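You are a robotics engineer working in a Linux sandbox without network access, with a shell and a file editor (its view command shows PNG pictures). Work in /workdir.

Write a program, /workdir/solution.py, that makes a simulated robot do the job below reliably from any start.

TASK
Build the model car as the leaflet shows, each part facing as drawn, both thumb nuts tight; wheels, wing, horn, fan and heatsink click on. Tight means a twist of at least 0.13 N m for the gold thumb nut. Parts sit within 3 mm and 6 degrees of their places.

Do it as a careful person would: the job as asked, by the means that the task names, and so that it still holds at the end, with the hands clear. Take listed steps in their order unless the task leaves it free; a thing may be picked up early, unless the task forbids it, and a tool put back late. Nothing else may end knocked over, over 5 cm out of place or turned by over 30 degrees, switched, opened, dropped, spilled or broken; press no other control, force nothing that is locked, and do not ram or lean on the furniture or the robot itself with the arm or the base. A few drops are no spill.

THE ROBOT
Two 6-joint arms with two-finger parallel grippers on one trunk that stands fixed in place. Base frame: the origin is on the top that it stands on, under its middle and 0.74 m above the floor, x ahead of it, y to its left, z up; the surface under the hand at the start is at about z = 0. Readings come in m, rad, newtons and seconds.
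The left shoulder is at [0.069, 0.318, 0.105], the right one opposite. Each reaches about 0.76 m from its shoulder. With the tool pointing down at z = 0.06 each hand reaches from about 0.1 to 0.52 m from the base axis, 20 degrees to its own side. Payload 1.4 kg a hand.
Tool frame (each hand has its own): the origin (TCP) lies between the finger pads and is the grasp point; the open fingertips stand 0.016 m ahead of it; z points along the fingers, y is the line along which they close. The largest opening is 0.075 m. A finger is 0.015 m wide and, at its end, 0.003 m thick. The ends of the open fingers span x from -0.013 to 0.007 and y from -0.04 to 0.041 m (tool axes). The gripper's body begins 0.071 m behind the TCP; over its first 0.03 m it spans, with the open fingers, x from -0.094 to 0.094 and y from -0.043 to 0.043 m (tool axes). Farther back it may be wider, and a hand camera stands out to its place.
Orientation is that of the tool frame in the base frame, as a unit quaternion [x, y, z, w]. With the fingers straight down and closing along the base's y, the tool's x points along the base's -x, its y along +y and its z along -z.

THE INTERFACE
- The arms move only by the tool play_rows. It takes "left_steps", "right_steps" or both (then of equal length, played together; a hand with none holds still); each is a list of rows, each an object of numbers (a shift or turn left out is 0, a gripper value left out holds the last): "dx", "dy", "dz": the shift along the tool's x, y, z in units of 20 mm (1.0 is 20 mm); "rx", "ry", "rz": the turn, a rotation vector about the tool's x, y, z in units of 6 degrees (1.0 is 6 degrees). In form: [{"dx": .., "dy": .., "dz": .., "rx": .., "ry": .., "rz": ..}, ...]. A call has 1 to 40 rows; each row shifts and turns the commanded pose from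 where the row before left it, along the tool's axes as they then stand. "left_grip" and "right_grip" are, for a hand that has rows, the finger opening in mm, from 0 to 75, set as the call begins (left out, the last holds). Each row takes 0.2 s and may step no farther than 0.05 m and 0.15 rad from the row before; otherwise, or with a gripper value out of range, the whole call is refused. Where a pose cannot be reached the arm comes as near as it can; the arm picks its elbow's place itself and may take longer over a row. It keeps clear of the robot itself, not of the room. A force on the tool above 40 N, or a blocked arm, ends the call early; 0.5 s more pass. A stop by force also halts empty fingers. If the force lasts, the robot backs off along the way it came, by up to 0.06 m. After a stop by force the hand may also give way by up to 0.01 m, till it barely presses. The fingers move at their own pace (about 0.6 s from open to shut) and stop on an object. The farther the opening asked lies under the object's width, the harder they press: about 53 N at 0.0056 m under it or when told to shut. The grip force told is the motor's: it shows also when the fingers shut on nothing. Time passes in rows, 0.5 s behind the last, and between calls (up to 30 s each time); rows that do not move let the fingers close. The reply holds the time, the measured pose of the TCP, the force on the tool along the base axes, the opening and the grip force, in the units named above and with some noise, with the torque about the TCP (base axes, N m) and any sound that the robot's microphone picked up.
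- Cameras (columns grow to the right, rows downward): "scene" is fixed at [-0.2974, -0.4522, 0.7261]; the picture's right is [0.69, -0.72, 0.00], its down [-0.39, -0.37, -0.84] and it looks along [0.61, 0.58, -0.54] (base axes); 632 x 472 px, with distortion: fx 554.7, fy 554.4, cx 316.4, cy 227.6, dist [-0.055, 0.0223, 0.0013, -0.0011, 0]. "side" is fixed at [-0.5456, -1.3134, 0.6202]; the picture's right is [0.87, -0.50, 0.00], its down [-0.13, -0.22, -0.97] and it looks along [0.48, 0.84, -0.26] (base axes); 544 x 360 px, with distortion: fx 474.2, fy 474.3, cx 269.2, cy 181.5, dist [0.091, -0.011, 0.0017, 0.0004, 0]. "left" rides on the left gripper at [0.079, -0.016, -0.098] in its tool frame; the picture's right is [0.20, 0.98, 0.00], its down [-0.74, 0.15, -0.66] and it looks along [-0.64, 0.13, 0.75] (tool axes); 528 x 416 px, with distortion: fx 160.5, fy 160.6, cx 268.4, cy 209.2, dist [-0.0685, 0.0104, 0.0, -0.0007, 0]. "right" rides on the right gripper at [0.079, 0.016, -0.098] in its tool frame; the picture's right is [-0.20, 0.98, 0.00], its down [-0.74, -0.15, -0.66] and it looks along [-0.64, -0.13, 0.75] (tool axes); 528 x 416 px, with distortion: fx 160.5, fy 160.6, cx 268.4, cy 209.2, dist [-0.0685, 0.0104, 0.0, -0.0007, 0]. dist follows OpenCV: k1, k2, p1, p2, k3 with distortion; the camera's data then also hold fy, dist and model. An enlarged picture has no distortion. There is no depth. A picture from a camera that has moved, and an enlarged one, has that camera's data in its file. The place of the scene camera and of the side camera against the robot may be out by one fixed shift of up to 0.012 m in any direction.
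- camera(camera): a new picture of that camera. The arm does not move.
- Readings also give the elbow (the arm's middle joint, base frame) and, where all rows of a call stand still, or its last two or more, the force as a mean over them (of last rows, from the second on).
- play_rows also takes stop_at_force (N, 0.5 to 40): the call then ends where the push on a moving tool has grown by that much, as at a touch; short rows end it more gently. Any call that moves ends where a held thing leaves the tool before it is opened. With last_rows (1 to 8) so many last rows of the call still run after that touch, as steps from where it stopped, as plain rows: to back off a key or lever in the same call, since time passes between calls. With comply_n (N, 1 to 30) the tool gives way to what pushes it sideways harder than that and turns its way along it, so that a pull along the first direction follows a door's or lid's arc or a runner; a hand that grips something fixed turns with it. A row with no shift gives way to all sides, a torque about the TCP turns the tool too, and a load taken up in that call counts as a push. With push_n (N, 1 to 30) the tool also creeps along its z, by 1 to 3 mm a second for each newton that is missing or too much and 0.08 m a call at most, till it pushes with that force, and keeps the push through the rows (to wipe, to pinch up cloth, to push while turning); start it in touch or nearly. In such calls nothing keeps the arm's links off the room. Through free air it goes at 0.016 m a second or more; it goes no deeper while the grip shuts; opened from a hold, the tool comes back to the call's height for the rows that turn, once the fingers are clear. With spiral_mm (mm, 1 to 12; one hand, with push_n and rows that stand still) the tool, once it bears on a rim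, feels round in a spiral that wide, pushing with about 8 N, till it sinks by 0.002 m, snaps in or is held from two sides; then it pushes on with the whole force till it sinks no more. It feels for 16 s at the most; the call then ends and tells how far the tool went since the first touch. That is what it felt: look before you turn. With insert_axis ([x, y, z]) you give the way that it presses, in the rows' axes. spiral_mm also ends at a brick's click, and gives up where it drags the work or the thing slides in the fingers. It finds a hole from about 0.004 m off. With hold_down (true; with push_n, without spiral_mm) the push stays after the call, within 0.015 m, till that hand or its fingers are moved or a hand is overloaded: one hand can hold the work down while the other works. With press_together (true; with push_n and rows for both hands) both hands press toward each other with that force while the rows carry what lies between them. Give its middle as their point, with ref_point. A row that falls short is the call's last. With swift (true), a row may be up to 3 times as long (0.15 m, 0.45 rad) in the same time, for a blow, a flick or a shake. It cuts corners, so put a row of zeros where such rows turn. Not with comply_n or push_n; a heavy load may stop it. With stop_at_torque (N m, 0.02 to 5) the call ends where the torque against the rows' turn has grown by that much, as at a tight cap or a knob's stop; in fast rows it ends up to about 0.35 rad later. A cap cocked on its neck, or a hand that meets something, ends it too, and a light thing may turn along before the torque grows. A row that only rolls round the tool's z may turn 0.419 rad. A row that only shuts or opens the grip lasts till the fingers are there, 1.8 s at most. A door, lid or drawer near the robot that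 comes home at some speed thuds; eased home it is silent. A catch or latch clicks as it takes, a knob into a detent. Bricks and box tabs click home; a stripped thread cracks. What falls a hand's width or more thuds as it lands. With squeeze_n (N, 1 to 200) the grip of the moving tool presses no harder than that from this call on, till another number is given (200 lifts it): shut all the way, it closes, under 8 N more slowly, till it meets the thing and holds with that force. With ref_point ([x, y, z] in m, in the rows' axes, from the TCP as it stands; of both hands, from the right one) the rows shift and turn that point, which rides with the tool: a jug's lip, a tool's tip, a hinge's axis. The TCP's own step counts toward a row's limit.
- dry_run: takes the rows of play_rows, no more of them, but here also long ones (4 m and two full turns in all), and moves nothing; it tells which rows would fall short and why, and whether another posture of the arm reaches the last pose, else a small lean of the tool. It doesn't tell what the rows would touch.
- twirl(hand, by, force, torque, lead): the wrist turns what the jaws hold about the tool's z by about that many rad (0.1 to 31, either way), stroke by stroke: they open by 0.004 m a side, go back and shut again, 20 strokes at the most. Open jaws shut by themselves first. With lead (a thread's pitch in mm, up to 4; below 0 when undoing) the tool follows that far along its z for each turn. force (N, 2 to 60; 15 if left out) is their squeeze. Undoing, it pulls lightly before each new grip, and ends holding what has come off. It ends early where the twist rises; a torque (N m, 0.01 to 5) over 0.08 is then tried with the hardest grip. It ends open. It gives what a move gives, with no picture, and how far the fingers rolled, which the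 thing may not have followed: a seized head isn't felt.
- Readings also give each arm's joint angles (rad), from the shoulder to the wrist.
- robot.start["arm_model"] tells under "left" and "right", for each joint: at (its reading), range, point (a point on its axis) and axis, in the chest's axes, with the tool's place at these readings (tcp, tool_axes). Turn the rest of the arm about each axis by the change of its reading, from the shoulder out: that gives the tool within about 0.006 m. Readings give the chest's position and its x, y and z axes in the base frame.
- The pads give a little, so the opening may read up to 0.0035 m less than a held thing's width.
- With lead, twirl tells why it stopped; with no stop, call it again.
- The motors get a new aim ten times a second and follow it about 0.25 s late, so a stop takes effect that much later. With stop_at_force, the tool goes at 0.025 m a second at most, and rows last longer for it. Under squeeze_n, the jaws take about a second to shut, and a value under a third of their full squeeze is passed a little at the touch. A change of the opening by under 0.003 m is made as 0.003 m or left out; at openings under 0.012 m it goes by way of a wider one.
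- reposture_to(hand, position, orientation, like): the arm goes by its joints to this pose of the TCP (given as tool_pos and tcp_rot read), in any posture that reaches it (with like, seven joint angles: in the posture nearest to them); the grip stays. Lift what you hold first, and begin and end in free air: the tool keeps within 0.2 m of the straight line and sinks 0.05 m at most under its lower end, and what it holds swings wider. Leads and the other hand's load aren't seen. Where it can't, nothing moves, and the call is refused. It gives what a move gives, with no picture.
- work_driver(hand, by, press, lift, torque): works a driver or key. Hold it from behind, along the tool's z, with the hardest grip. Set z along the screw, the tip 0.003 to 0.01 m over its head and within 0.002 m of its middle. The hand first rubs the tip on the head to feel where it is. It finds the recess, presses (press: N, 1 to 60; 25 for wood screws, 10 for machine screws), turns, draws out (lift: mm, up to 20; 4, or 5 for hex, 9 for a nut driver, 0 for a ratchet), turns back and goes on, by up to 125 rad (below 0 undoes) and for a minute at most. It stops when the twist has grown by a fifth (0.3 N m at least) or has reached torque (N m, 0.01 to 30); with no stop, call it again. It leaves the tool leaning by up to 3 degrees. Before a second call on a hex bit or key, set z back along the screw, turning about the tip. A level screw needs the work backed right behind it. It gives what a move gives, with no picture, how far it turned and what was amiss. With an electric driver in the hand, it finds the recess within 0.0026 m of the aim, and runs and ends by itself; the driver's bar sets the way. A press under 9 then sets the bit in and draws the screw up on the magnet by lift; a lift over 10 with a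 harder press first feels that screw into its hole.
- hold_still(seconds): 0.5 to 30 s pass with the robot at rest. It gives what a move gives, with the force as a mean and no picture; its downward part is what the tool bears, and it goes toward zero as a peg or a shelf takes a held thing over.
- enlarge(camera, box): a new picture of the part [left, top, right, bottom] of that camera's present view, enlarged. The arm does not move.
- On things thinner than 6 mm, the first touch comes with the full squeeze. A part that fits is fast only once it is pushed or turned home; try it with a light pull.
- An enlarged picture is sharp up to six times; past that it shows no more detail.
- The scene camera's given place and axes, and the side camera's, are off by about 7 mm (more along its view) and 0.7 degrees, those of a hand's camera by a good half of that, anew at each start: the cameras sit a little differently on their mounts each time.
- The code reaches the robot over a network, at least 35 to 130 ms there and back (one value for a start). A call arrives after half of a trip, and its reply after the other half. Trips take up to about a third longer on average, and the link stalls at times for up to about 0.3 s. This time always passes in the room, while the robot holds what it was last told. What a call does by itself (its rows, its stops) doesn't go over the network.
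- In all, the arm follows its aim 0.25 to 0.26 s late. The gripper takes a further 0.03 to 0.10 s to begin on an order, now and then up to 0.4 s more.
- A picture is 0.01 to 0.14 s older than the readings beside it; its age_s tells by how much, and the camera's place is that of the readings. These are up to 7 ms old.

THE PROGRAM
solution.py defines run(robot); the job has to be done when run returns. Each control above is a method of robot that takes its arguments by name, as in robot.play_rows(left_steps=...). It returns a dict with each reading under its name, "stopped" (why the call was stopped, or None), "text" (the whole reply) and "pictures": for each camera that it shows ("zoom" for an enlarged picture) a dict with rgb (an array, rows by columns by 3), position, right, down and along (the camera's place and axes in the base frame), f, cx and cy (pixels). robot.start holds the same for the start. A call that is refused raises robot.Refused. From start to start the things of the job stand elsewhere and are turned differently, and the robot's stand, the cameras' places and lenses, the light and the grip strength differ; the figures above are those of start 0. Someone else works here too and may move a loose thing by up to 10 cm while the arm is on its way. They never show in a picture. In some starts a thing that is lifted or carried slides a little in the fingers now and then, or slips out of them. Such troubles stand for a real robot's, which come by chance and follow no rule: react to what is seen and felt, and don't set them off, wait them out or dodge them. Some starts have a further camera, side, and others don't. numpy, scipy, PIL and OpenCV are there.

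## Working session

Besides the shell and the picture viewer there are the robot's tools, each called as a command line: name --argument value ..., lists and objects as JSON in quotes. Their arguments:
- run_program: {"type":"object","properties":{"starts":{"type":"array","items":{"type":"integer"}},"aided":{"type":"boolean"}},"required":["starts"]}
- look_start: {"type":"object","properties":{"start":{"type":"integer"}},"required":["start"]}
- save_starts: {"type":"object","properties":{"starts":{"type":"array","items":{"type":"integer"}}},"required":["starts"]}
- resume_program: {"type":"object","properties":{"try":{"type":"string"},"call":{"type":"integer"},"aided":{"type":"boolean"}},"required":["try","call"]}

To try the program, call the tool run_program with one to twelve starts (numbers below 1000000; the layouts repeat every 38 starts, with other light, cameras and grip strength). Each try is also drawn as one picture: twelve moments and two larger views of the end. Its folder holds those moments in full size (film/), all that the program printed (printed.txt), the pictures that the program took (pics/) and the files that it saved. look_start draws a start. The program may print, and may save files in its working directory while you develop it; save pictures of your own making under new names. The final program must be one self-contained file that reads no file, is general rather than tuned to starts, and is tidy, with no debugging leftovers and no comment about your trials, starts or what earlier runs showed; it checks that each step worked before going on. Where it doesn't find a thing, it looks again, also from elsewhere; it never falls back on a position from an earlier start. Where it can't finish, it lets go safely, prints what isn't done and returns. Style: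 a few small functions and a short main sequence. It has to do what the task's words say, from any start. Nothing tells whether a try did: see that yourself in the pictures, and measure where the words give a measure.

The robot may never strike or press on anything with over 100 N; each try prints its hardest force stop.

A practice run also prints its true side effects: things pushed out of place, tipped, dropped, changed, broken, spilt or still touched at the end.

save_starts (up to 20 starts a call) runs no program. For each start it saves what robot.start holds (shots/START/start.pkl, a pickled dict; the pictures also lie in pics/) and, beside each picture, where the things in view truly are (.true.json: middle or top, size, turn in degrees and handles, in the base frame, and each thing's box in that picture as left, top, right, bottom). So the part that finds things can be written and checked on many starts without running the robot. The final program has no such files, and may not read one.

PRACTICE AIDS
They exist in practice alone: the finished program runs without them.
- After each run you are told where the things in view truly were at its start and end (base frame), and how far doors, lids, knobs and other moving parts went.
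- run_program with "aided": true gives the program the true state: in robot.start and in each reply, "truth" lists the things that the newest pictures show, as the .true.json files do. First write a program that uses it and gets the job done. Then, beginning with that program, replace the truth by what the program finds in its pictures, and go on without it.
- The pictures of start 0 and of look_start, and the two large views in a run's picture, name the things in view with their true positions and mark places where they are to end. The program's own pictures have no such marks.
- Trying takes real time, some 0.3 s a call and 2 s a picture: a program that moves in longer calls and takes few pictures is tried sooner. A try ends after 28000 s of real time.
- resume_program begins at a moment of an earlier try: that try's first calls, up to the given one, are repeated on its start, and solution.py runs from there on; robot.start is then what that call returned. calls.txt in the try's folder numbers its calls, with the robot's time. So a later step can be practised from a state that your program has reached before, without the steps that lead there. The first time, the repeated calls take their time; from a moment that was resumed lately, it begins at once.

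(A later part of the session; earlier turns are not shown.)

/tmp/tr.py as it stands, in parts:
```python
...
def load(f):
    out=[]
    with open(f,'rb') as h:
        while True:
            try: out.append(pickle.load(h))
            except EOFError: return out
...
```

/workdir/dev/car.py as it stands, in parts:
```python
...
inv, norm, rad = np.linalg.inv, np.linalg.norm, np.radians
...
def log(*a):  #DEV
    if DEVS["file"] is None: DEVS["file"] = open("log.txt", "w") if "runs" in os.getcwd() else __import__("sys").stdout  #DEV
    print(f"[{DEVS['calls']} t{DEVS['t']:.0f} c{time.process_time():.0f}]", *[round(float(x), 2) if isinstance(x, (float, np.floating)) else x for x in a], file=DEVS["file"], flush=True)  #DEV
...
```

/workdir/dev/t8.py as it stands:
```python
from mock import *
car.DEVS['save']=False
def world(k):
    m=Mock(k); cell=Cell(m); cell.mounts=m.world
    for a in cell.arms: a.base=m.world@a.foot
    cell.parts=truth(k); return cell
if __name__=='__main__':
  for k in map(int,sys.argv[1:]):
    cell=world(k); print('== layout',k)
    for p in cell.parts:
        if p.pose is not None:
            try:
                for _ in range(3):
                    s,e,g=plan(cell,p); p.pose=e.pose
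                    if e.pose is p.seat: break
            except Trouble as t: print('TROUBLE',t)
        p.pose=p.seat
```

```bash
cd /workdir; dev/lg; ls runs/035_start0/*.jpg | wc -l
```

```text
[841 t0 c2] plan wheel right total 6.45 seat way [0. 0. 35.] width 25 tilt 90.0 awk 5.46 0.35 0.65
[848 t1086 c3] look wheel [0.74 0.75] [-1.12 1.69 1.96 -0.14 0.01 -1.86] at [60.54 -358.31 32.88 1.35 -89.98 -1.57]
[850 t1088 c3] look wheel [0.7 0.7] [0.52 0.25 -0.23 -0.03 -0.12 -1.34] at [60.77 -358.08 33.41 2.37 -90.08 -2.64]
[854 t1093 c3] gripped 24.2 of 25 opening 49 near [0. 0. 23.33] [-0.47 0.66 -1.7 ]
[856 t1094 c3] in hand 0.78 [-0.12 -0.25 -0.39 -0.01 -1.46 -0.3 ]
[859 t1102 c4] in hand 0.88 [0.02 0.05 -0.13 0.13 0.01 0.01]
[864 t1107 c4] in hand 0.87 [-0.01 0.01 -0.07 0.01 -0.03 -0.01]
[868 t1110 c4] aligned [0.33 0.19 17.62 -0.01 -0.02 0.03]
[870 t1113 c4] pressed 5 {} moved [1.08 -0.08 0.2 ] F [-3.2, -1.4, -1.4]
[871 t1113 c4] in hand 0.83 [-0.04 0. -0. -0.03 -0.13 0.05]
[871 t1113 c4] pushed [2.32 -0.35 13.15 1.24 0.33 -0.12]
[872 t1125 c4] NOTE right None ['the right tool went since the first touch: [0.012, -0.0008, -0.0035]'] F [-9.5, -0.3, -0.9]
[872 t1125 c4] pressed 5 {'spiral_mm': 3} moved [15.13 -0.83 -3.47] F [-9.5, -0.3, -0.9]
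[874 t1125 c5] in hand 0.82 [0.12 0. -0.18 -0.03 0.06 -0.01]
[874 t1125 c5] pushed [-0.08 3.24 3.16 8.77 2.99 2.07]
[878 t1129 c5] INSPECT wheel 0.57 [0.67 1.27 4.64 6.21 -3.63 -0.76]
[879 t1131 c6] pinch right 146 0.97 [0.22 0.1 -0.97] [60.47 40. 63.1 65.72 7.23 -27.27]
[894 t1147 c6] at [-0.72 0.08 0.23]
[896 t1152 c7] NOTE right None ['heard: snap'] F [-0.7, -1.1, 1.0]
[896 t1152 c7] pinched 42.1 [2.69 0.71 0.73] 53.1
[900 t1154 c7] INSPECT wheel 0.57 [0.53 0.86 -0.18 -0.23 0.18 -1.06]
[901 t1156 c7] FITTED wheel True
[902 t1158 c8] plan wheel left total 6.97 seat way [0. 0. 35.] width 25 tilt 90.0 awk 5.46 0.79 0.72
[904 t1158 c8] barred
[904 t1158 c10] plan wheel left total 7.52 seat way [0. 0. 35.] width 25 tilt 90.0 awk 5.46 1.37 0.69
[906 t1158 c10] barred
[906 t1158 c11] plan wheel left total 10.84 seat way [0. 0. 35.] width 25 tilt 90.0 awk 7.09 3.23 0.52
[908 t1158 c11] barred
[908 t1158 c14] plan wheel left total 17.52 seat way [0. 0. 35.] width 25 tilt 90.0 awk 7.09 9.91 0.52
[910 t1158 c14] barred
[910 t1158 c19] plan wheel left total 19.45 seat way [0. 0. 35.] width 25 tilt 90.0 awk 5.46 10.1 3.89
[912 t1158 c19] barred
[912 t1158 c27] plan wheel left total 25.41 seat way [0. 0. 35.] width 25 tilt 90.0 awk 5.46 19.26 0.69
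[914 t1158 c27] barred
[914 t1158 c37] plan wheel left total 31.8 seat way [0. 0. 35.] width 25 tilt 90.0 awk 5.99 25.19 0.62
[916 t1158 c37] barred
[916 t1158 c52] plan wheel left total 39.13 seat way [0. 0. 35.] width 25 tilt 90.0 awk 5.46 28.71 4.97
[918 t1158 c52] barred
[918 t1158 c64] plan wheel left total 42.72 seat way [0. 0. 35.] width 25 tilt 90.0 awk 5.99 36.18 0.55
[920 t1158 c64] barred
[920 t1158 c77] plan wheel left total 45.51 seat way [0. 0. 35.] width 25 tilt 90.0 awk 7.09 37.93 0.5
[922 t1158 c77] barred
[922 t1158 c87] plan wheel left total 51.69 seat way [0. 0. 35.] width 25 tilt 90.0 awk 5.46 42.35 3.89
[924 t1158 c87] barred
[924 t1158 c103] plan wheel left total 60.44 seat way [0. 0. 35.] width 25 tilt 90.0 awk 7.09 52.85 0.5
[926 t1158 c103] barred
[926 t1158 c103] TROUBLE the hands can't get at the wheel
[926 t1158 c121] plan wheel left total 65.32 seat way [0. 0. 35.] width 25 tilt 90.0 awk 7.09 57.71 0.52
[928 t1158 c121] barred
[928 t1158 c136] plan wheel left total 67.01 seat way [0. 0. 35.] width 25 tilt 90.0 awk 5.46 56.54 5.01
[930 t1158 c136] barred
[930 t1158 c154] plan wheel left total 73.35 seat way [0. 0. 35.] width 25 tilt 90.0 awk 7.09 65.53 0.73
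[932 t1158 c154] barred
[932 t1158 c170] plan wheel left total 79.16 seat way [0. 0. 35.] width 25 tilt 90.0 awk 5.46 69.8 3.9
[934 t1158 c170] barred
[934 t1158 c192] plan wheel left total 83.85 seat way [0. 0. 35.] width 25 tilt 90.0 awk 5.46 77.66 0.73
[936 t1158 c192] barred
[936 t1158 c208] plan wheel left total 90.18 seat way [0. 0. 35.] width 25 tilt 90.0 awk 7.09 82.31 0.78
[938 t1158 c208] barred
[938 t1158 c222] plan wheel left total 99.08 seat way [0. 0. 35.] width 25 tilt 90.0 awk 7.09 91.25 0.74
[940 t1158 c222] barred
[940 t1158 c236] plan wheel left total 101.06 seat way [0. 0. 35.] width 25 tilt 90.0 awk 5.46 90.59 5.01
[942 t1158 c236] barred
[942 t1158 c250] plan wheel left total 103.87 seat way [0. 0. 35.] width 25 tilt 90.0 awk 5.46 97.52 0.89
[944 t1158 c250] barred
[944 t1158 c265] plan wheel left total 109.03 seat way [0. 0. 35.] width 25 tilt 90.0 awk 5.46 99.68 3.9
[946 t1158 c265] barred
[946 t1158 c283] plan wheel left total 117.42 seat way [0. 0. 35.] width 25 tilt 90.0 awk 7.09 109.73 0.6
[948 t1158 c283] barred
[948 t1158 c304] plan wheel left total 127.14 seat way [0. 0. 35.] width 25 tilt 90.0 awk 5.46 116.68 5.01
[950 t1158 c304] barred
[950 t1158 c304] TROUBLE the hands can't get at the wheel
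[950 t1158 c322] plan wheel left total 128.29 seat way [0. 0. 35.] width 25 tilt 90.0 awk 7.09 120.42 0.79
[952 t1158 c322] barred
[952 t1158 c341] plan wheel left total 131.65 seat way [0. 0. 35.] width 25 tilt 90.0 awk 7.09 123.64 0.92
[954 t1158 c341] barred
[954 t1158 c357] plan wheel left total 135.1 seat way [0. 0. 35.] width 25 tilt 90.0 awk 7.09 127.41 0.6
[956 t1158 c357] barred
[956 t1158 c375] plan wheel left total 138.91 seat way [0. 0. 35.] width 25 tilt 90.0 awk 5.46 129.56 3.9
[958 t1158 c375] barred
[958 t1158 c397] plan wheel left total 144.75 seat way [0. 0. 35.] width 25 tilt 90.0 awk 5.46 138.57 0.73
[960 t1158 c397] barred
[960 t1158 c412] plan wheel left total 154.57 seat way [0. 0. 35.] width 25 tilt 90.0 awk 7.09 146.69 0.78
[962 t1158 c412] barred
[962 t1158 c426] plan wheel left total 162.68 seat way [0. 0. 35.] width 25 tilt 90.0 awk 5.46 152.21 5.01
[964 t1158 c426] barred
[964 t1158 c438] plan wheel left total 164.33 seat way [0. 0. 35.] width 25 tilt 90.0 awk 5.46 154.98 3.9
[966 t1158 c438] barred
[966 t1158 c451] plan wheel left total 166.64 seat way [0. 0. 35.] width 25 tilt 90.0 awk 5.46 160.19 1.0
[968 t1158 c451] barred
[968 t1158 c464] plan wheel left total 173.08 seat way [0. 0. 35.] width 25 tilt 90.0 awk 7.09 165.4 0.6
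[970 t1158 c464] barred
[970 t1158 c477] plan wheel left total 176.66 seat way [0. 0. 35.] width 25 tilt 90.0 awk 7.09 168.65 0.92
[972 t1158 c477] barred
[972 t1158 c489] plan wheel left total 185.4 seat way [0. 0. 35.] width 25 tilt 90.0 awk 5.99 178.76 0.65
[974 t1158 c489] barred
[974 t1158 c489] TROUBLE the hands can't get at the wheel
[974 t1158 c503] plan wheel left total 194.55 seat way [0. 0. 35.] width 25 tilt 90.0 awk 5.46 185.2 3.9
[976 t1158 c503] barred
[976 t1158 c515] plan wheel left total 195.31 seat way [0. 0. 35.] width 25 tilt 90.0 awk 5.46 184.85 5.01
[978 t1158 c515] barred
[978 t1158 c528] plan wheel left total 196.24 seat way [0. 0. 35.] width 25 tilt 90.0 awk 7.09 188.36 0.79
[980 t1158 c528] barred
[980 t1158 c543] plan wheel left total 205.2 seat way [0. 0. 35.] width 25 tilt 90.0 awk 7.09 197.33 0.78
[982 t1158 c543] barred
[982 t1158 c557] plan wheel left total 213.28 seat way [0. 0. 35.] width 25 tilt 90.0 awk 7.09 205.6 0.6
[984 t1158 c557] barred
[984 t1158 c572] plan wheel left total 215.3 seat way [0. 0. 35.] width 25 tilt 90.0 awk 7.09 207.29 0.92
[986 t1158 c572] barred
[986 t1158 c590] plan wheel left total 222.2 seat way [0. 0. 35.] width 25 tilt 90.0 awk 5.46 211.73 5.01
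[988 t1158 c590] barred
[988 t1158 c603] plan wheel left total 224.75 seat way [0. 0. 35.] width 25 tilt 90.0 awk 5.46 215.4 3.9
[990 t1158 c603] barred
[990 t1158 c617] plan wheel left total 231.1 seat way [0. 0. 35.] width 25 tilt 90.0 awk 7.09 223.27 0.74
[992 t1158 c617] barred
[992 t1158 c634] plan wheel left total 233.46 seat way [0. 0. 35.] width 25 tilt 90.0 awk 5.99 226.82 0.65
[994 t1158 c634] barred
[994 t1158 c649] plan wheel left total 235.99 seat way [0. 0. 35.] width 25 tilt 90.0 awk 5.46 229.65 0.89
[996 t1158 c649] barred
[996 t1158 c664] plan wheel left total 251.06 seat way [0. 0. 35.] width 25 tilt 90.0 awk 7.09 243.19 0.78
[998 t1158 c664] barred
[998 t1158 c664] TROUBLE the hands can't get at the wheel
[998 t1158 c677] plan wheel left total 253.22 seat way [0. 0. 35.] width 25 tilt 90.0 awk 5.46 242.76 5.01
[1000 t1158 c677] barred
[1000 t1158 c694] plan wheel left total 254.61 seat way [0. 0. 35.] width 25 tilt 90.0 awk 5.46 245.26 3.9
[1002 t1158 c694] barred
[1002 t1158 c710] plan wheel left total 264.18 seat way [0. 0. 35.] width 25 tilt 90.0 awk 7.09 256.3 0.79
[1004 t1158 c710] barred
[1004 t1158 c727] plan wheel left total 266.7 seat way [0. 0. 35.] width 25 tilt 90.0 awk 5.99 260.07 0.65
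[1006 t1158 c727] barred
[1006 t1158 c742] plan wheel left total 272.17 seat way [0. 0. 35.] width 25 tilt 90.0 awk 7.09 264.15 0.92
[1008 t1158 c742] barred
[1008 t1158 c757] plan wheel left total 279.01 seat way [0. 0. 35.] width 25 tilt 90.0 awk 7.09 271.18 0.74
[1010 t1158 c757] barred
[1010 t1158 c771] plan wheel left total 284.17 seat way [0. 0. 35.] width 25 tilt 90.0 awk 5.46 273.7 5.01
[1012 t1158 c771] barred
[1012 t1158 c785] plan wheel left total 284.51 seat way [0. 0. 35.] width 25 tilt 90.0 awk 5.46 275.16 3.9
[1014 t1158 c785] barred
[1014 t1158 c800] plan wheel left total 294.51 seat way [0. 0. 35.] width 25 tilt 90.0 awk 7.09 286.82 0.6
[1016 t1158 c800] barred
[1016 t1158 c817] plan wheel left total 298.22 seat way [0. 0. 35.] width 25 tilt 90.0 awk 5.46 291.88 0.89
[1018 t1158 c817] barred
[1018 t1158 c835] plan wheel left total 306.05 seat way [0. 0. 35.] width 25 tilt 90.0 awk 5.46 299.65 0.94
[1020 t1158 c835] barred
[1020 t1158 c849] plan wheel left total 314.04 seat way [0. 0. 35.] width 25 tilt 90.0 awk 5.46 304.69 3.9
[1022 t1158 c849] barred
[1022 t1158 c849] TROUBLE the hands can't get at the wheel
[1022 t1158 c852] plan wheel left total 15.44 seat way [0. 0. 35.] width 25 tilt 90.0 awk 5.46 2.56 7.42
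[1024 t1158 c852] barred
[1024 t1158 c862] plan wheel left total 40.44 seat way [0. 0. 35.] width 25 tilt 90.0 awk 5.46 27.56 7.42
[1026 t1158 c862] barred
[1026 t1158 c874] plan wheel left total 58.02 seat way [0. 0. 35.] width 25 tilt 90.0 awk 5.99 50.64 1.39
[1028 t1158 c874] barred
[1028 t1158 c889] plan wheel left total 79.14 seat way [0. 0. 35.] width 25 tilt 90.0 awk 5.46 66.26 7.42
[1030 t1158 c889] barred
[1030 t1158 c904] plan wheel left total 94.97 seat way [0. 0. 35.] width 25 tilt 90.0 awk 7.09 86.6 1.28
[1032 t1158 c904] barred
[1032 t1158 c918] plan wheel left total 101.33 seat way [0. 0. 35.] width 25 tilt 90.0 awk 5.46 94.25 1.63
[1034 t1158 c918] barred
[1034 t1158 c932] plan wheel left total 118.63 seat way [0. 0. 35.] width 25 tilt 90.0 awk 7.09 106.72 4.82
[1036 t1158 c932] barred
[1036 t1158 c948] plan wheel left total 139.51 seat way [0. 0. 35.] width 25 tilt 90.0 awk 5.46 118.56 15.49
[1038 t1158 c948] barred
[1038 t1158 c962] plan wheel left total 158.13 seat way [0. 0. 35.] width 25 tilt 90.0 awk 5.46 123.36 29.31
[1040 t1158 c962] barred
[1040 t1158 c977] plan wheel left total 167.28 seat way [0. 0. 35.] width 25 tilt 90.0 awk 5.46 144.99 16.83
[1042 t1158 c977] barred
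[1042 t1158 c990] plan wheel left total 188.44 seat way [0. 0. 35.] width 25 tilt 90.0 awk 7.09 157.86 23.49
[1044 t1158 c990] barred
[1044 t1158 c1005] plan wheel left total 204.3 seat way [0. 0. 35.] width 25 tilt 90.0 awk 5.46 182.01 16.83
[1046 t1158 c1005] barred
[1046 t1158 c1005] TROUBLE the hands can't get at the wheel
[1046 t1158 c1020] plan wheel left total 213.53 seat way [0. 0. 35.] width 25 tilt 90.0 awk 5.46 153.76 54.31
[1048 t1158 c1020] barred
[1048 t1158 c1033] plan wheel left total 230.56 seat way [0. 0. 35.] width 25 tilt 90.0 awk 7.09 197.43 26.03
[1050 t1158 c1033] barred
[1050 t1158 c1046] plan wheel left total 244.09 seat way [0. 0. 35.] width 25 tilt 90.0 awk 5.46 220.47 18.17
[1052 t1158 c1046] barred
[1052 t1158 c1058] plan wheel left total 267.5 seat way [0. 0. 35.] width 25 tilt 90.0 awk 5.46 182.74 79.31
[1054 t1158 c1058] barred
[1054 t1158 c1074] plan wheel left total 271.85 seat way [0. 0. 35.] width 25 tilt 90.0 awk 5.46 246.89 19.51
[1056 t1158 c1074] barred
[1056 t1158 c1084] plan wheel left total 284.7 seat way [0. 0. 35.] width 25 tilt 90.0 awk 7.09 249.03 28.58
[1058 t1158 c1084] barred
[1058 t1158 c1097] plan wheel left total 305.35 seat way [0. 0. 35.] width 25 tilt 90.0 awk 7.09 260.38 37.88
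[1060 t1158 c1097] barred
[1060 t1158 c1110] plan wheel left total 326.85 seat way [0. 0. 35.] width 25 tilt 90.0 awk 5.46 214.39 107.0
[1062 t1158 c1110] barred
[1062 t1158 c1123] plan wheel left total 332.23 seat way [0. 0. 35.] width 25 tilt 90.0 awk 5.46 299.2 27.58
[1064 t1158 c1123] barred
[1064 t1158 c1135] plan wheel left total 357.23 seat way [0. 0. 35.] width 25 tilt 90.0 awk 5.46 324.2 27.58
[1066 t1158 c1135] barred
[1066 t1158 c1148] plan wheel left total 373.07 seat way [0. 0. 35.] width 25 tilt 90.0 awk 7.09 317.74 48.24
[1068 t1158 c1148] barred
[1068 t1158 c1162] plan wheel left total 382.25 seat way [0. 0. 35.] width 25 tilt 90.0 awk 5.46 244.79 132.0
[1070 t1158 c1162] barred
[1070 t1158 c1162] TROUBLE the hands can't get at the wheel
[1070 t1158 c1176] plan wheel left total 397.02 seat way [0. 0. 35.] width 25 tilt 90.0 awk 5.46 362.65 28.91
[1072 t1158 c1176] barred
[1072 t1158 c1189] plan wheel left total 415.19 seat way [0. 0. 35.] width 25 tilt 90.0 awk 7.09 357.31 50.79
[1074 t1158 c1189] barred
[1074 t1158 c1201] plan wheel left total 434.04 seat way [0. 0. 35.] width 25 tilt 90.0 awk 5.46 399.67 28.91
[1076 t1158 c1201] barred
[1076 t1158 c1212] plan wheel left total 437.65 seat way [0. 0. 35.] width 25 tilt 90.0 awk 5.46 275.19 157.0
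[1078 t1158 c1212] barred
[1078 t1158 c1225] plan wheel left total 457.31 seat way [0. 0. 35.] width 25 tilt 90.0 awk 7.09 396.89 53.33
[1080 t1158 c1225] barred
[1080 t1158 c1236] plan wheel left total 473.83 seat way [0. 0. 35.] width 25 tilt 90.0 awk 5.46 438.12 30.25
[1082 t1158 c1236] barred
[1082 t1158 c1251] plan wheel left total 491.62 seat way [0. 0. 35.] width 25 tilt 90.0 awk 5.46 304.16 182.0
[1084 t1158 c1251] barred
[1084 t1158 c1263] plan wheel left total 497.44 seat way [0. 0. 35.] width 25 tilt 90.0 awk 7.09 416.73 73.63
[1086 t1158 c1263] barred
[1086 t1158 c1280] plan wheel left total 522.18 seat way [0. 0. 35.] width 25 tilt 90.0 awk 5.46 478.4 38.32
[1088 t1158 c1280] barred
[1088 t1158 c1295] plan wheel left total 545.68 seat way [0. 0. 35.] width 25 tilt 90.0 awk 7.09 465.6 72.99
[1090 t1158 c1295] barred
[1090 t1158 c1316] plan wheel left total 550.96 seat way [0. 0. 35.] width 25 tilt 90.0 awk 5.46 335.82 209.68
[1092 t1158 c1316] barred
[1092 t1158 c1331] plan wheel left total 561.97 seat way [0. 0. 35.] width 25 tilt 90.0 awk 5.46 516.85 39.66
[1094 t1158 c1331] barred
[1094 t1158 c1331] TROUBLE the hands can't get at the wheel
[1094 t1158 c1347] plan wheel left total 586.97 seat way [0. 0. 35.] width 25 tilt 90.0 awk 5.46 541.85 39.66
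[1096 t1158 c1347] barred
[1096 t1158 c1365] plan wheel left total 599.82 seat way [0. 0. 35.] width 25 tilt 90.0 awk 7.09 517.19 75.54
[1098 t1158 c1365] barred
[1098 t1158 c1381] plan wheel left total 606.36 seat way [0. 0. 35.] width 25 tilt 90.0 awk 5.46 366.22 234.68
[1100 t1158 c1381] barred
[1100 t1158 c1397] plan wheel left total 626.76 seat way [0. 0. 35.] width 25 tilt 90.0 awk 5.46 580.31 41.0
[1102 t1158 c1397] barred
[1102 t1158 c1413] plan wheel left total 641.94 seat way [0. 0. 35.] width 25 tilt 90.0 awk 7.09 556.77 78.09
[1104 t1158 c1413] barred
[1104 t1158 c1437] plan wheel left total 660.34 seat way [0. 0. 35.] width 25 tilt 90.0 awk 5.46 395.2 259.68
[1106 t1158 c1437] barred
[1106 t1158 c1453] plan wheel left total 666.55 seat way [0. 0. 35.] width 25 tilt 90.0 awk 5.46 618.76 42.33
[1108 t1158 c1453] barred
[1108 t1158 c1469] plan wheel left total 684.06 seat way [0. 0. 35.] width 25 tilt 90.0 awk 7.09 596.34 80.63
[1110 t1158 c1469] barred
[1110 t1158 c1491] plan wheel left total 701.28 seat way [0. 0. 35.] width 25 tilt 90.0 awk 7.09 587.51 106.68
[1112 t1158 c1491] barred
[1112 t1158 c1510] plan wheel left total 719.68 seat way [0. 0. 35.] width 25 tilt 90.0 awk 5.46 426.85 287.37
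[1114 t1158 c1510] barred
[1114 t1158 c1527] plan wheel left total 726.92 seat way [0. 0. 35.] width 25 tilt 90.0 awk 5.46 671.06 50.4
[1116 t1158 c1527] barred
[1116 t1158 c1548] plan wheel left total 751.92 seat way [0. 0. 35.] width 25 tilt 90.0 awk 5.46 696.06 50.4
[1118 t1158 c1548] barred
[1118 t1158 c1548] TROUBLE the hands can't get at the wheel
[1118 t1158 c1565] plan wheel left total 765.47 seat way [0. 0. 35.] width 25 tilt 90.0 awk 7.09 530.92 227.46
[1120 t1158 c1565] barred
[1120 t1158 c1583] plan wheel left total 783.27 seat way [0. 0. 35.] width 25 tilt 90.0 awk 5.46 724.9 52.92
[1122 t1158 c1583] barred
[1122 t1158 c1597] plan wheel left total 800.42 seat way [0. 0. 35.] width 25 tilt 90.0 awk 7.09 685.06 108.28
[1124 t1158 c1597] barred
[1124 t1158 c1616] plan wheel left total 806.84 seat way [0. 0. 35.] width 25 tilt 90.0 awk 5.46 473.85 327.54
[1126 t1158 c1616] barred
[1126 t1158 c1634] plan wheel left total 823.06 seat way [0. 0. 35.] width 25 tilt 90.0 awk 5.46 763.35 54.26
[1128 t1158 c1634] barred
[1128 t1158 c1657] plan wheel left total 842.54 seat way [0. 0. 35.] width 25 tilt 90.0 awk 7.09 724.63 110.82
[1130 t1158 c1657] barred
[1130 t1158 c1670] plan wheel left total 860.09 seat way [0. 0. 35.] width 25 tilt 90.0 awk 5.46 800.37 54.26
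[1132 t1158 c1670] barred
[1132 t1158 c1694] plan wheel left total 862.24 seat way [0. 0. 35.] width 25 tilt 90.0 awk 5.46 504.24 352.54
[1134 t1158 c1694] barred
[1134 t1158 c1710] plan wheel left total 884.66 seat way [0. 0. 35.] width 25 tilt 90.0 awk 7.09 764.2 113.37
[1136 t1158 c1710] barred
[1136 t1158 c1726] plan wheel left total 899.88 seat way [0. 0. 35.] width 25 tilt 90.0 awk 5.46 838.82 55.6
[1138 t1158 c1726] barred
[1138 t1158 c1745] plan wheel left total 915.42 seat way [0. 0. 35.] width 25 tilt 90.0 awk 7.09 625.54 282.8
[1140 t1158 c1745] barred
[1140 t1158 c1761] plan wheel left total 931.23 seat way [0. 0. 35.] width 25 tilt 90.0 awk 5.46 867.66 58.12
[1142 t1158 c1761] barred
[1142 t1158 c1761] TROUBLE the hands can't get at the wheel
11
```

```bash
cd /workdir; export OMP_NUM_THREADS=1; cat > dev/lg <<'E'
#!/bin/bash
# lg [run] : log without the survey noise; X = more to leave out, N = lines, W = width
d=${1:-$(ls -d /workdir/runs/* | tail -1)}; [ -d "$d" ] || d=$(ls -d /workdir/runs/*$1* | tail -1)
grep -v "suspect\|\] view \|sight \|direct \|CMP\|${X:-in hand\|look }" $d/log.txt | sed 's/  */ /g; s/\[ /[/g; s/ t[0-9]* c[0-9]*\]/]/' | cut -c1-${W:-150} | sed -n "${F:-1},\$p" | head -${N:-60}
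E
cat > /tmp/t.py <<'E'
import sys,pickle; sys.path.insert(0,'/workdir/dev')
from car import *
D=[]
for r in '020_start0','031_start0','032_start0':
    f=open(f'/workdir/runs/{r}/trace.pkl','rb'); dirty=False
    while True:
        try: d=pickle.load(f)
        except EOFError: break
        if 'push_n' in d['options'] or d['stopped'] or norm(d['force'])>6: continue
        D.append((d['cmd'][-1]-d['before'],d['cmd'][-1]-d['q'],d['q']-d['before'],[len(d['cmd'])]*6))
D=np.array(D); D[:,:3]*=1000
edges=[-3000,-200,-50,-20,-12,-8,-5,-3,-1.5,0,1.5,3,5,8,12,20,50,200,3000]
for a,b in zip(edges,edges[1:]):
    s=f'{a:6}..{b:<6}'
    for j in range(6):
        m=(D[:,0,j]>=a)&(D[:,0,j]<b)&(np.abs(D[:,1,j])<40); e=D[m,1,j]
        s+=f' | {m.sum():3d} {np.median(e):5.1f} {1.48*np.median(np.abs(e-np.median(e))):4.1f}' if m.sum()>2 else ' |'+' '*15
    print(s)
E
python3 /tmp/t.py
```

```text
 -3000..-200   |  25  -1.7  2.5 |  17  -3.2  7.0 |  12 -10.0 11.2 |   9  -7.1  7.1 |   9  -6.0  3.3 |  14  -0.9  4.3
  -200..-50    |   3  -2.1  0.0 |  13  -2.6  8.2 |  51  -6.1  3.9 |  58  -5.0  4.9 |                |   4  -5.0  1.4
   -50..-20    |   5  -1.7  5.3 |  30  -9.4  5.9 |  16  -7.1  4.2 |  61  -6.3  5.0 |   5  -0.7  4.2 |  11  -2.9  5.7
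   -20..-12    |   8  -4.3  2.9 |  43  -9.4  4.4 |  18  -6.4  7.3 |  49 -10.0  7.9 |   8  -4.3  4.9 |   6  -0.8  2.8
   -12..-8     |   6  -3.7  3.3 |  43  -6.9  3.8 |  22  -7.0  3.8 |  32  -5.5  3.6 |  18  -5.3  3.1 |  12  -5.5  3.1
    -8..-5     |  15  -2.1  2.1 |  32  -6.1  2.2 |  33  -5.1  2.8 |  41  -4.4  4.5 |  23  -3.4  3.6 |  36  -3.9  3.5
    -5..-3     |  28  -2.4  1.0 |  27  -2.7  1.6 |  27  -3.6  1.9 |  24  -1.7  2.5 |  42  -2.4  1.7 |  34  -2.9  2.4
    -3..-1.5   |  66  -0.8  1.7 |  30  -1.7  2.0 |  23  -0.5  2.6 |  30  -2.1  1.8 |  54  -1.6  1.0 |  42  -1.8  1.3
  -1.5..0      | 107  -0.3  1.3 |  39  -0.6  1.2 |  24  -0.3  1.1 |  28   0.2  2.0 | 107  -0.2  0.7 |  88  -0.2  1.1
     0..1.5    |  86   0.1  1.4 |  30   0.4  1.5 |  26   0.0  2.2 |  26   0.0  2.3 |  96   0.2  0.7 | 104   0.4  1.2
   1.5..3      |  61   0.8  1.3 |  29   1.9  1.6 |  28   0.3  2.0 |  16   1.5  2.8 |  52   2.0  0.7 |  43   1.7  1.6
     3..5      |  44   2.3  2.4 |  23   3.6  2.8 |  26   2.6  2.6 |  21   1.8  2.5 |  31   2.5  2.6 |  38   2.6  2.1
     5..8      |  29   2.9  2.0 |  31   4.2  2.8 |  34   2.5  5.1 |  17   4.9  2.4 |  20   3.2  2.9 |  16   3.6  2.4
     8..12     |   3   2.6  4.4 |  42   5.7  3.1 |  31   5.3  3.8 |  10   2.1  3.8 |  18   6.7  4.1 |  12   3.4  3.3
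    12..20     |                |  38   7.2  6.6 |  34   5.2  6.5 |   7   5.2 13.1 |  15  12.4  5.2 |   9   5.5  3.1
    20..50     |                |  29   8.3  5.5 |  53   3.9  3.7 |  20   6.7  4.3 |   5  -0.4  7.9 |   3   7.4  2.4
    50..200    |   6   0.3  4.3 |  11   2.5  5.0 |  44   4.8  5.1 |  60   4.9  3.3 |   4   2.3  0.4 |   8   5.4 27.8
   200..3000   |  24   2.0  2.3 |  12   7.7  7.1 |  17   2.3  5.5 |  10   0.4  4.4 |  10   4.8  4.6 |  23   1.0  5.6
```

```bash
cd /workdir; export OMP_NUM_THREADS=1; cat dev/src/70_survey.py; sed -n '/^def fit(/,$p' dev/src/40_vision.py | grep -n "^def \|^    \"\"\""; grep -n "^def \|^class " dev/src/40_vision.py; cp dev/car.py /tmp/car_snapshot.py; cd dev; sed -i 's/for p in cell.parts:$/for p in cell.parts[:13]:/' t8.py; (python3 t8.py $(seq 0 37) > /tmp/t8.txt 2>&1 &)
```

```text
# ---------------------------------------------------------------- finding the parts

HUES = dict(red=(338, 368), orange=(8, 30), yellow=(30, 58), lime=(56, 90), green=(90, 175), blue=(190, 245), purple=(252, 320))
TINTS = dict(black="dark", foam="dark", gold="yellow", **{name: name for name in HUES})


def tints(rgb):
    """Which of these colours, given as shares of the bench's own, have each tint."""
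    hue, saturation, value = np.moveaxis(cv2.cvtColor(rgb.astype(np.float32).reshape(1, -1, 3), cv2.COLOR_RGB2HSV)[0], -1, 0)
    strong = (saturation > 0.38) & (value > 0.12)
    masks = {name: strong & ((hue - low) % 360 < high - low) for name, (low, high) in HUES.items()}
    masks["dark"] = (value < 0.5) & (saturation < 0.45)
    return {name: mask.reshape(rgb.shape[:-1]) for name, mask in masks.items()}


def bare_bench(picture, scene):
    """Where a picture should show nothing but the bench. Notes the colour that the bench has there."""
    grid = np.mgrid[1:picture.size[1]:4, 1:picture.size[0]:4][::-1].transpose(1, 2, 0)
    bare = (cast(scene, picture.pose[:3, 3], picture.rays(grid))[1] == "table").reshape(grid.shape[:2])
    bare = cv2.erode(cv2.resize(bare.astype(np.uint8), tuple(picture.size), interpolation=cv2.INTER_NEAREST), np.ones((5, 5))) > 0
    colours = picture.rgb[bare] if bare.sum() > 500 else picture.rgb.reshape(-1, 3)
    picture.white = np.median(colours[colours.sum(1) >= np.median(colours.sum(1))], 0)
    return bare


def suspects(picture, scene):
    """Blots of colour on the bench that nothing known accounts for: their tint and their place in the picture."""
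    bare, found = bare_bench(picture, scene), []
    for tint, mask in tints(picture.rgb / picture.white).items():
        mask = cv2.morphologyEx((mask & bare).astype(np.uint8), cv2.MORPH_CLOSE, np.ones((3, 3)))
        _, _, stats, middles = cv2.connectedComponentsWithStats(mask)
        for area, pixel in zip(stats[1:, cv2.CC_STAT_AREA], middles[1:]):
            far = norm(picture.on_level(pixel, 8) - picture.pose[:3, 3])
            if far < 520 and picture.inside(pixel, 10) and area > 5 and area * (far / picture.focal[0]) ** 2 > (150 if tint == "dark" else 25):
                found.append((tint, pixel))
    return sorted(found, key=lambda suspect: suspect[0] == "dark")


def likeness(picture, part, pose, others):
    """How well a picture has a part's colours where they should be; less if little of the part is in view."""
    corners = picture.pixels(carry(pose, part.body.corners))
    grid = np.stack(np.meshgrid(*np.linspace(corners.min(0), corners.max(0), 36).T), -1).reshape(-1, 2)
    eye, rays = picture.pose[:3, 3], picture.rays(grid)
    reach, paints, _ = cast([(part.body, pose)], eye, rays)
    shown = picture.inside(grid) & (reach < cast(others, eye, rays)[0])
    if shown.sum() < 20:
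        return 0.0
    masks = tints(sample(picture.rgb, grid[shown][None])[0] / picture.white)
    proper = [masks[TINTS[paint]][k] for k, paint in enumerate(paints[shown]) if paint in TINTS]
    return np.mean(proper or 0) * min(1, masks[part.tints[-1]].mean() / 0.02) * min(1, 1.5 * shown.sum() / np.isfinite(reach).sum())


def recognise(picture, part, point, radius, others, bonus=0.0):
    """The likeliest pose of a part that lies near a point of the bench, and how well it matches."""
    yaws = np.arange(0, 359 / len(part.folds), 360 / (24 if part.body.radius < 45 else 48))
    poses = shift(*point[:2]) @ turn("z", rad(yaws)) @ shift(*-part.body.middle[:2])
    best = 0.0, None
    for _, guess in search(picture, part.body, poses, radius, others)[:4]:
        pose, _, share = fit(picture, part.body, guess, spread(4, 4, 1.2, 0.3, 0.3, 8), others, (3, 2, 1), 6)
        best = max(best, (share * likeness(picture, part, pose, others), pose), key=lambda entry: entry[0])
    return best[0] + bonus, best[1]


def examine(cell, arm):
    """Looks closely at whatever the hand's camera shows that could be a missing part."""
    wide = arm.picture()
    show("wide", wide)  #DEV
    for tint, pixel in suspects(wide, cell.view(arm)):
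        parts = {part.name: part for part in cell.parts if part.pose is None and tint in part.tints}.values()
        others, point = cell.view(arm), wide.on_level(pixel, 8)[0]
        if not parts or cast(others, wide.pose[:3, 3], wide.rays(pixel))[1][0] != "table":
            continue
        picture = arm.picture(point, 20 + 1.2 * max(part.body.radius for part in parts))
        bare_bench(picture, others)
        results = [(*recognise(picture, part, wide.on_level(pixel, part.body.middle[2])[0], 14 + 0.4 * part.body.radius, others), part)
                   for part in parts]
        match, pose, part = max(results, key=lambda result: result[0])
        log("  suspect", tint, point, [(r[2].name, round(float(r[0]), 2)) for r in results], step_of(pose) * DEG if match else ""); show(f"{tint}_{part.name}_{match:.2f}", picture, part.body if match else None, pose, others)  #DEV
        if match > 0.33:
            part.pose = pose
    return wide


def survey(cell, wanted, near=None):
    """Looks over the bench, first near a point if one is given, till the wanted parts are found."""
    points = np.array([(x, y, 8.0) for x in range(-380, 341, 20) for y in range(-520, 501, 20)])
    points = points[clearance([(CHASSIS, HERE), (RACKS, HERE), (ROOM, HERE), *cell.robot_body()], points, 0) > 2]
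    worth = np.where(outside(points, CHASSIS.low, CHASSIS.high) < 30, 3.0, 1.0)
    if near is not None:
        worth *= 1 + 30 * np.exp(-norm(points - near, axis=1) / 80)
    for _ in range(45):
        if all(part.pose is not None for part in wanted):
            return
        targets = cell.random.choice(len(points), 400, p=worth / worth.sum())
        views = [(seen.sum() * (1 if arm is cell.busy else 0.7), arm, q) for arm in cell.arms
                 for q, seen in cell.viewpoints(arm, points[targets], (120, 300), 42, 20)]
        _, arm, q = max(views, key=lambda view: view[0])
        try:
            cell.travel(arm, q, 75, [layer(42)])
        except Trouble:
            continue
        seen = visible(examine(cell, arm), points, cell.view(arm), 390)
        log("view", arm.name, seen.sum(), worth[seen].sum() / worth.sum(), (worth > 0.9).sum(), [part.name for part in wanted if part.pose is None])  #DEV
        worth[seen] *= 0.03


1:def fit(picture, body, pose, prior, others=(), pitches=(2, 1), spacing=4.0):
2:    """Moves a thing till its edges match the picture. Gives its pose, what the picture tells about each
24:def search(picture, body, poses, radius, others=()):
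25:    """Slides a thing level, by up to that radius, from each of these poses to where its edges match best."""
6:def logarithm(tones):
10:class Picture:
46:def sample(image, pixels):
51:def edge_points(body, eye, spacing):
73:class Outline:
117:def clearness(strength):
121:def contrast(paints, other_paints):
130:def fit(picture, body, pose, prior, others=(), pitches=(2, 1), spacing=4.0):
153:def search(picture, body, poses, radius, others=()):
```

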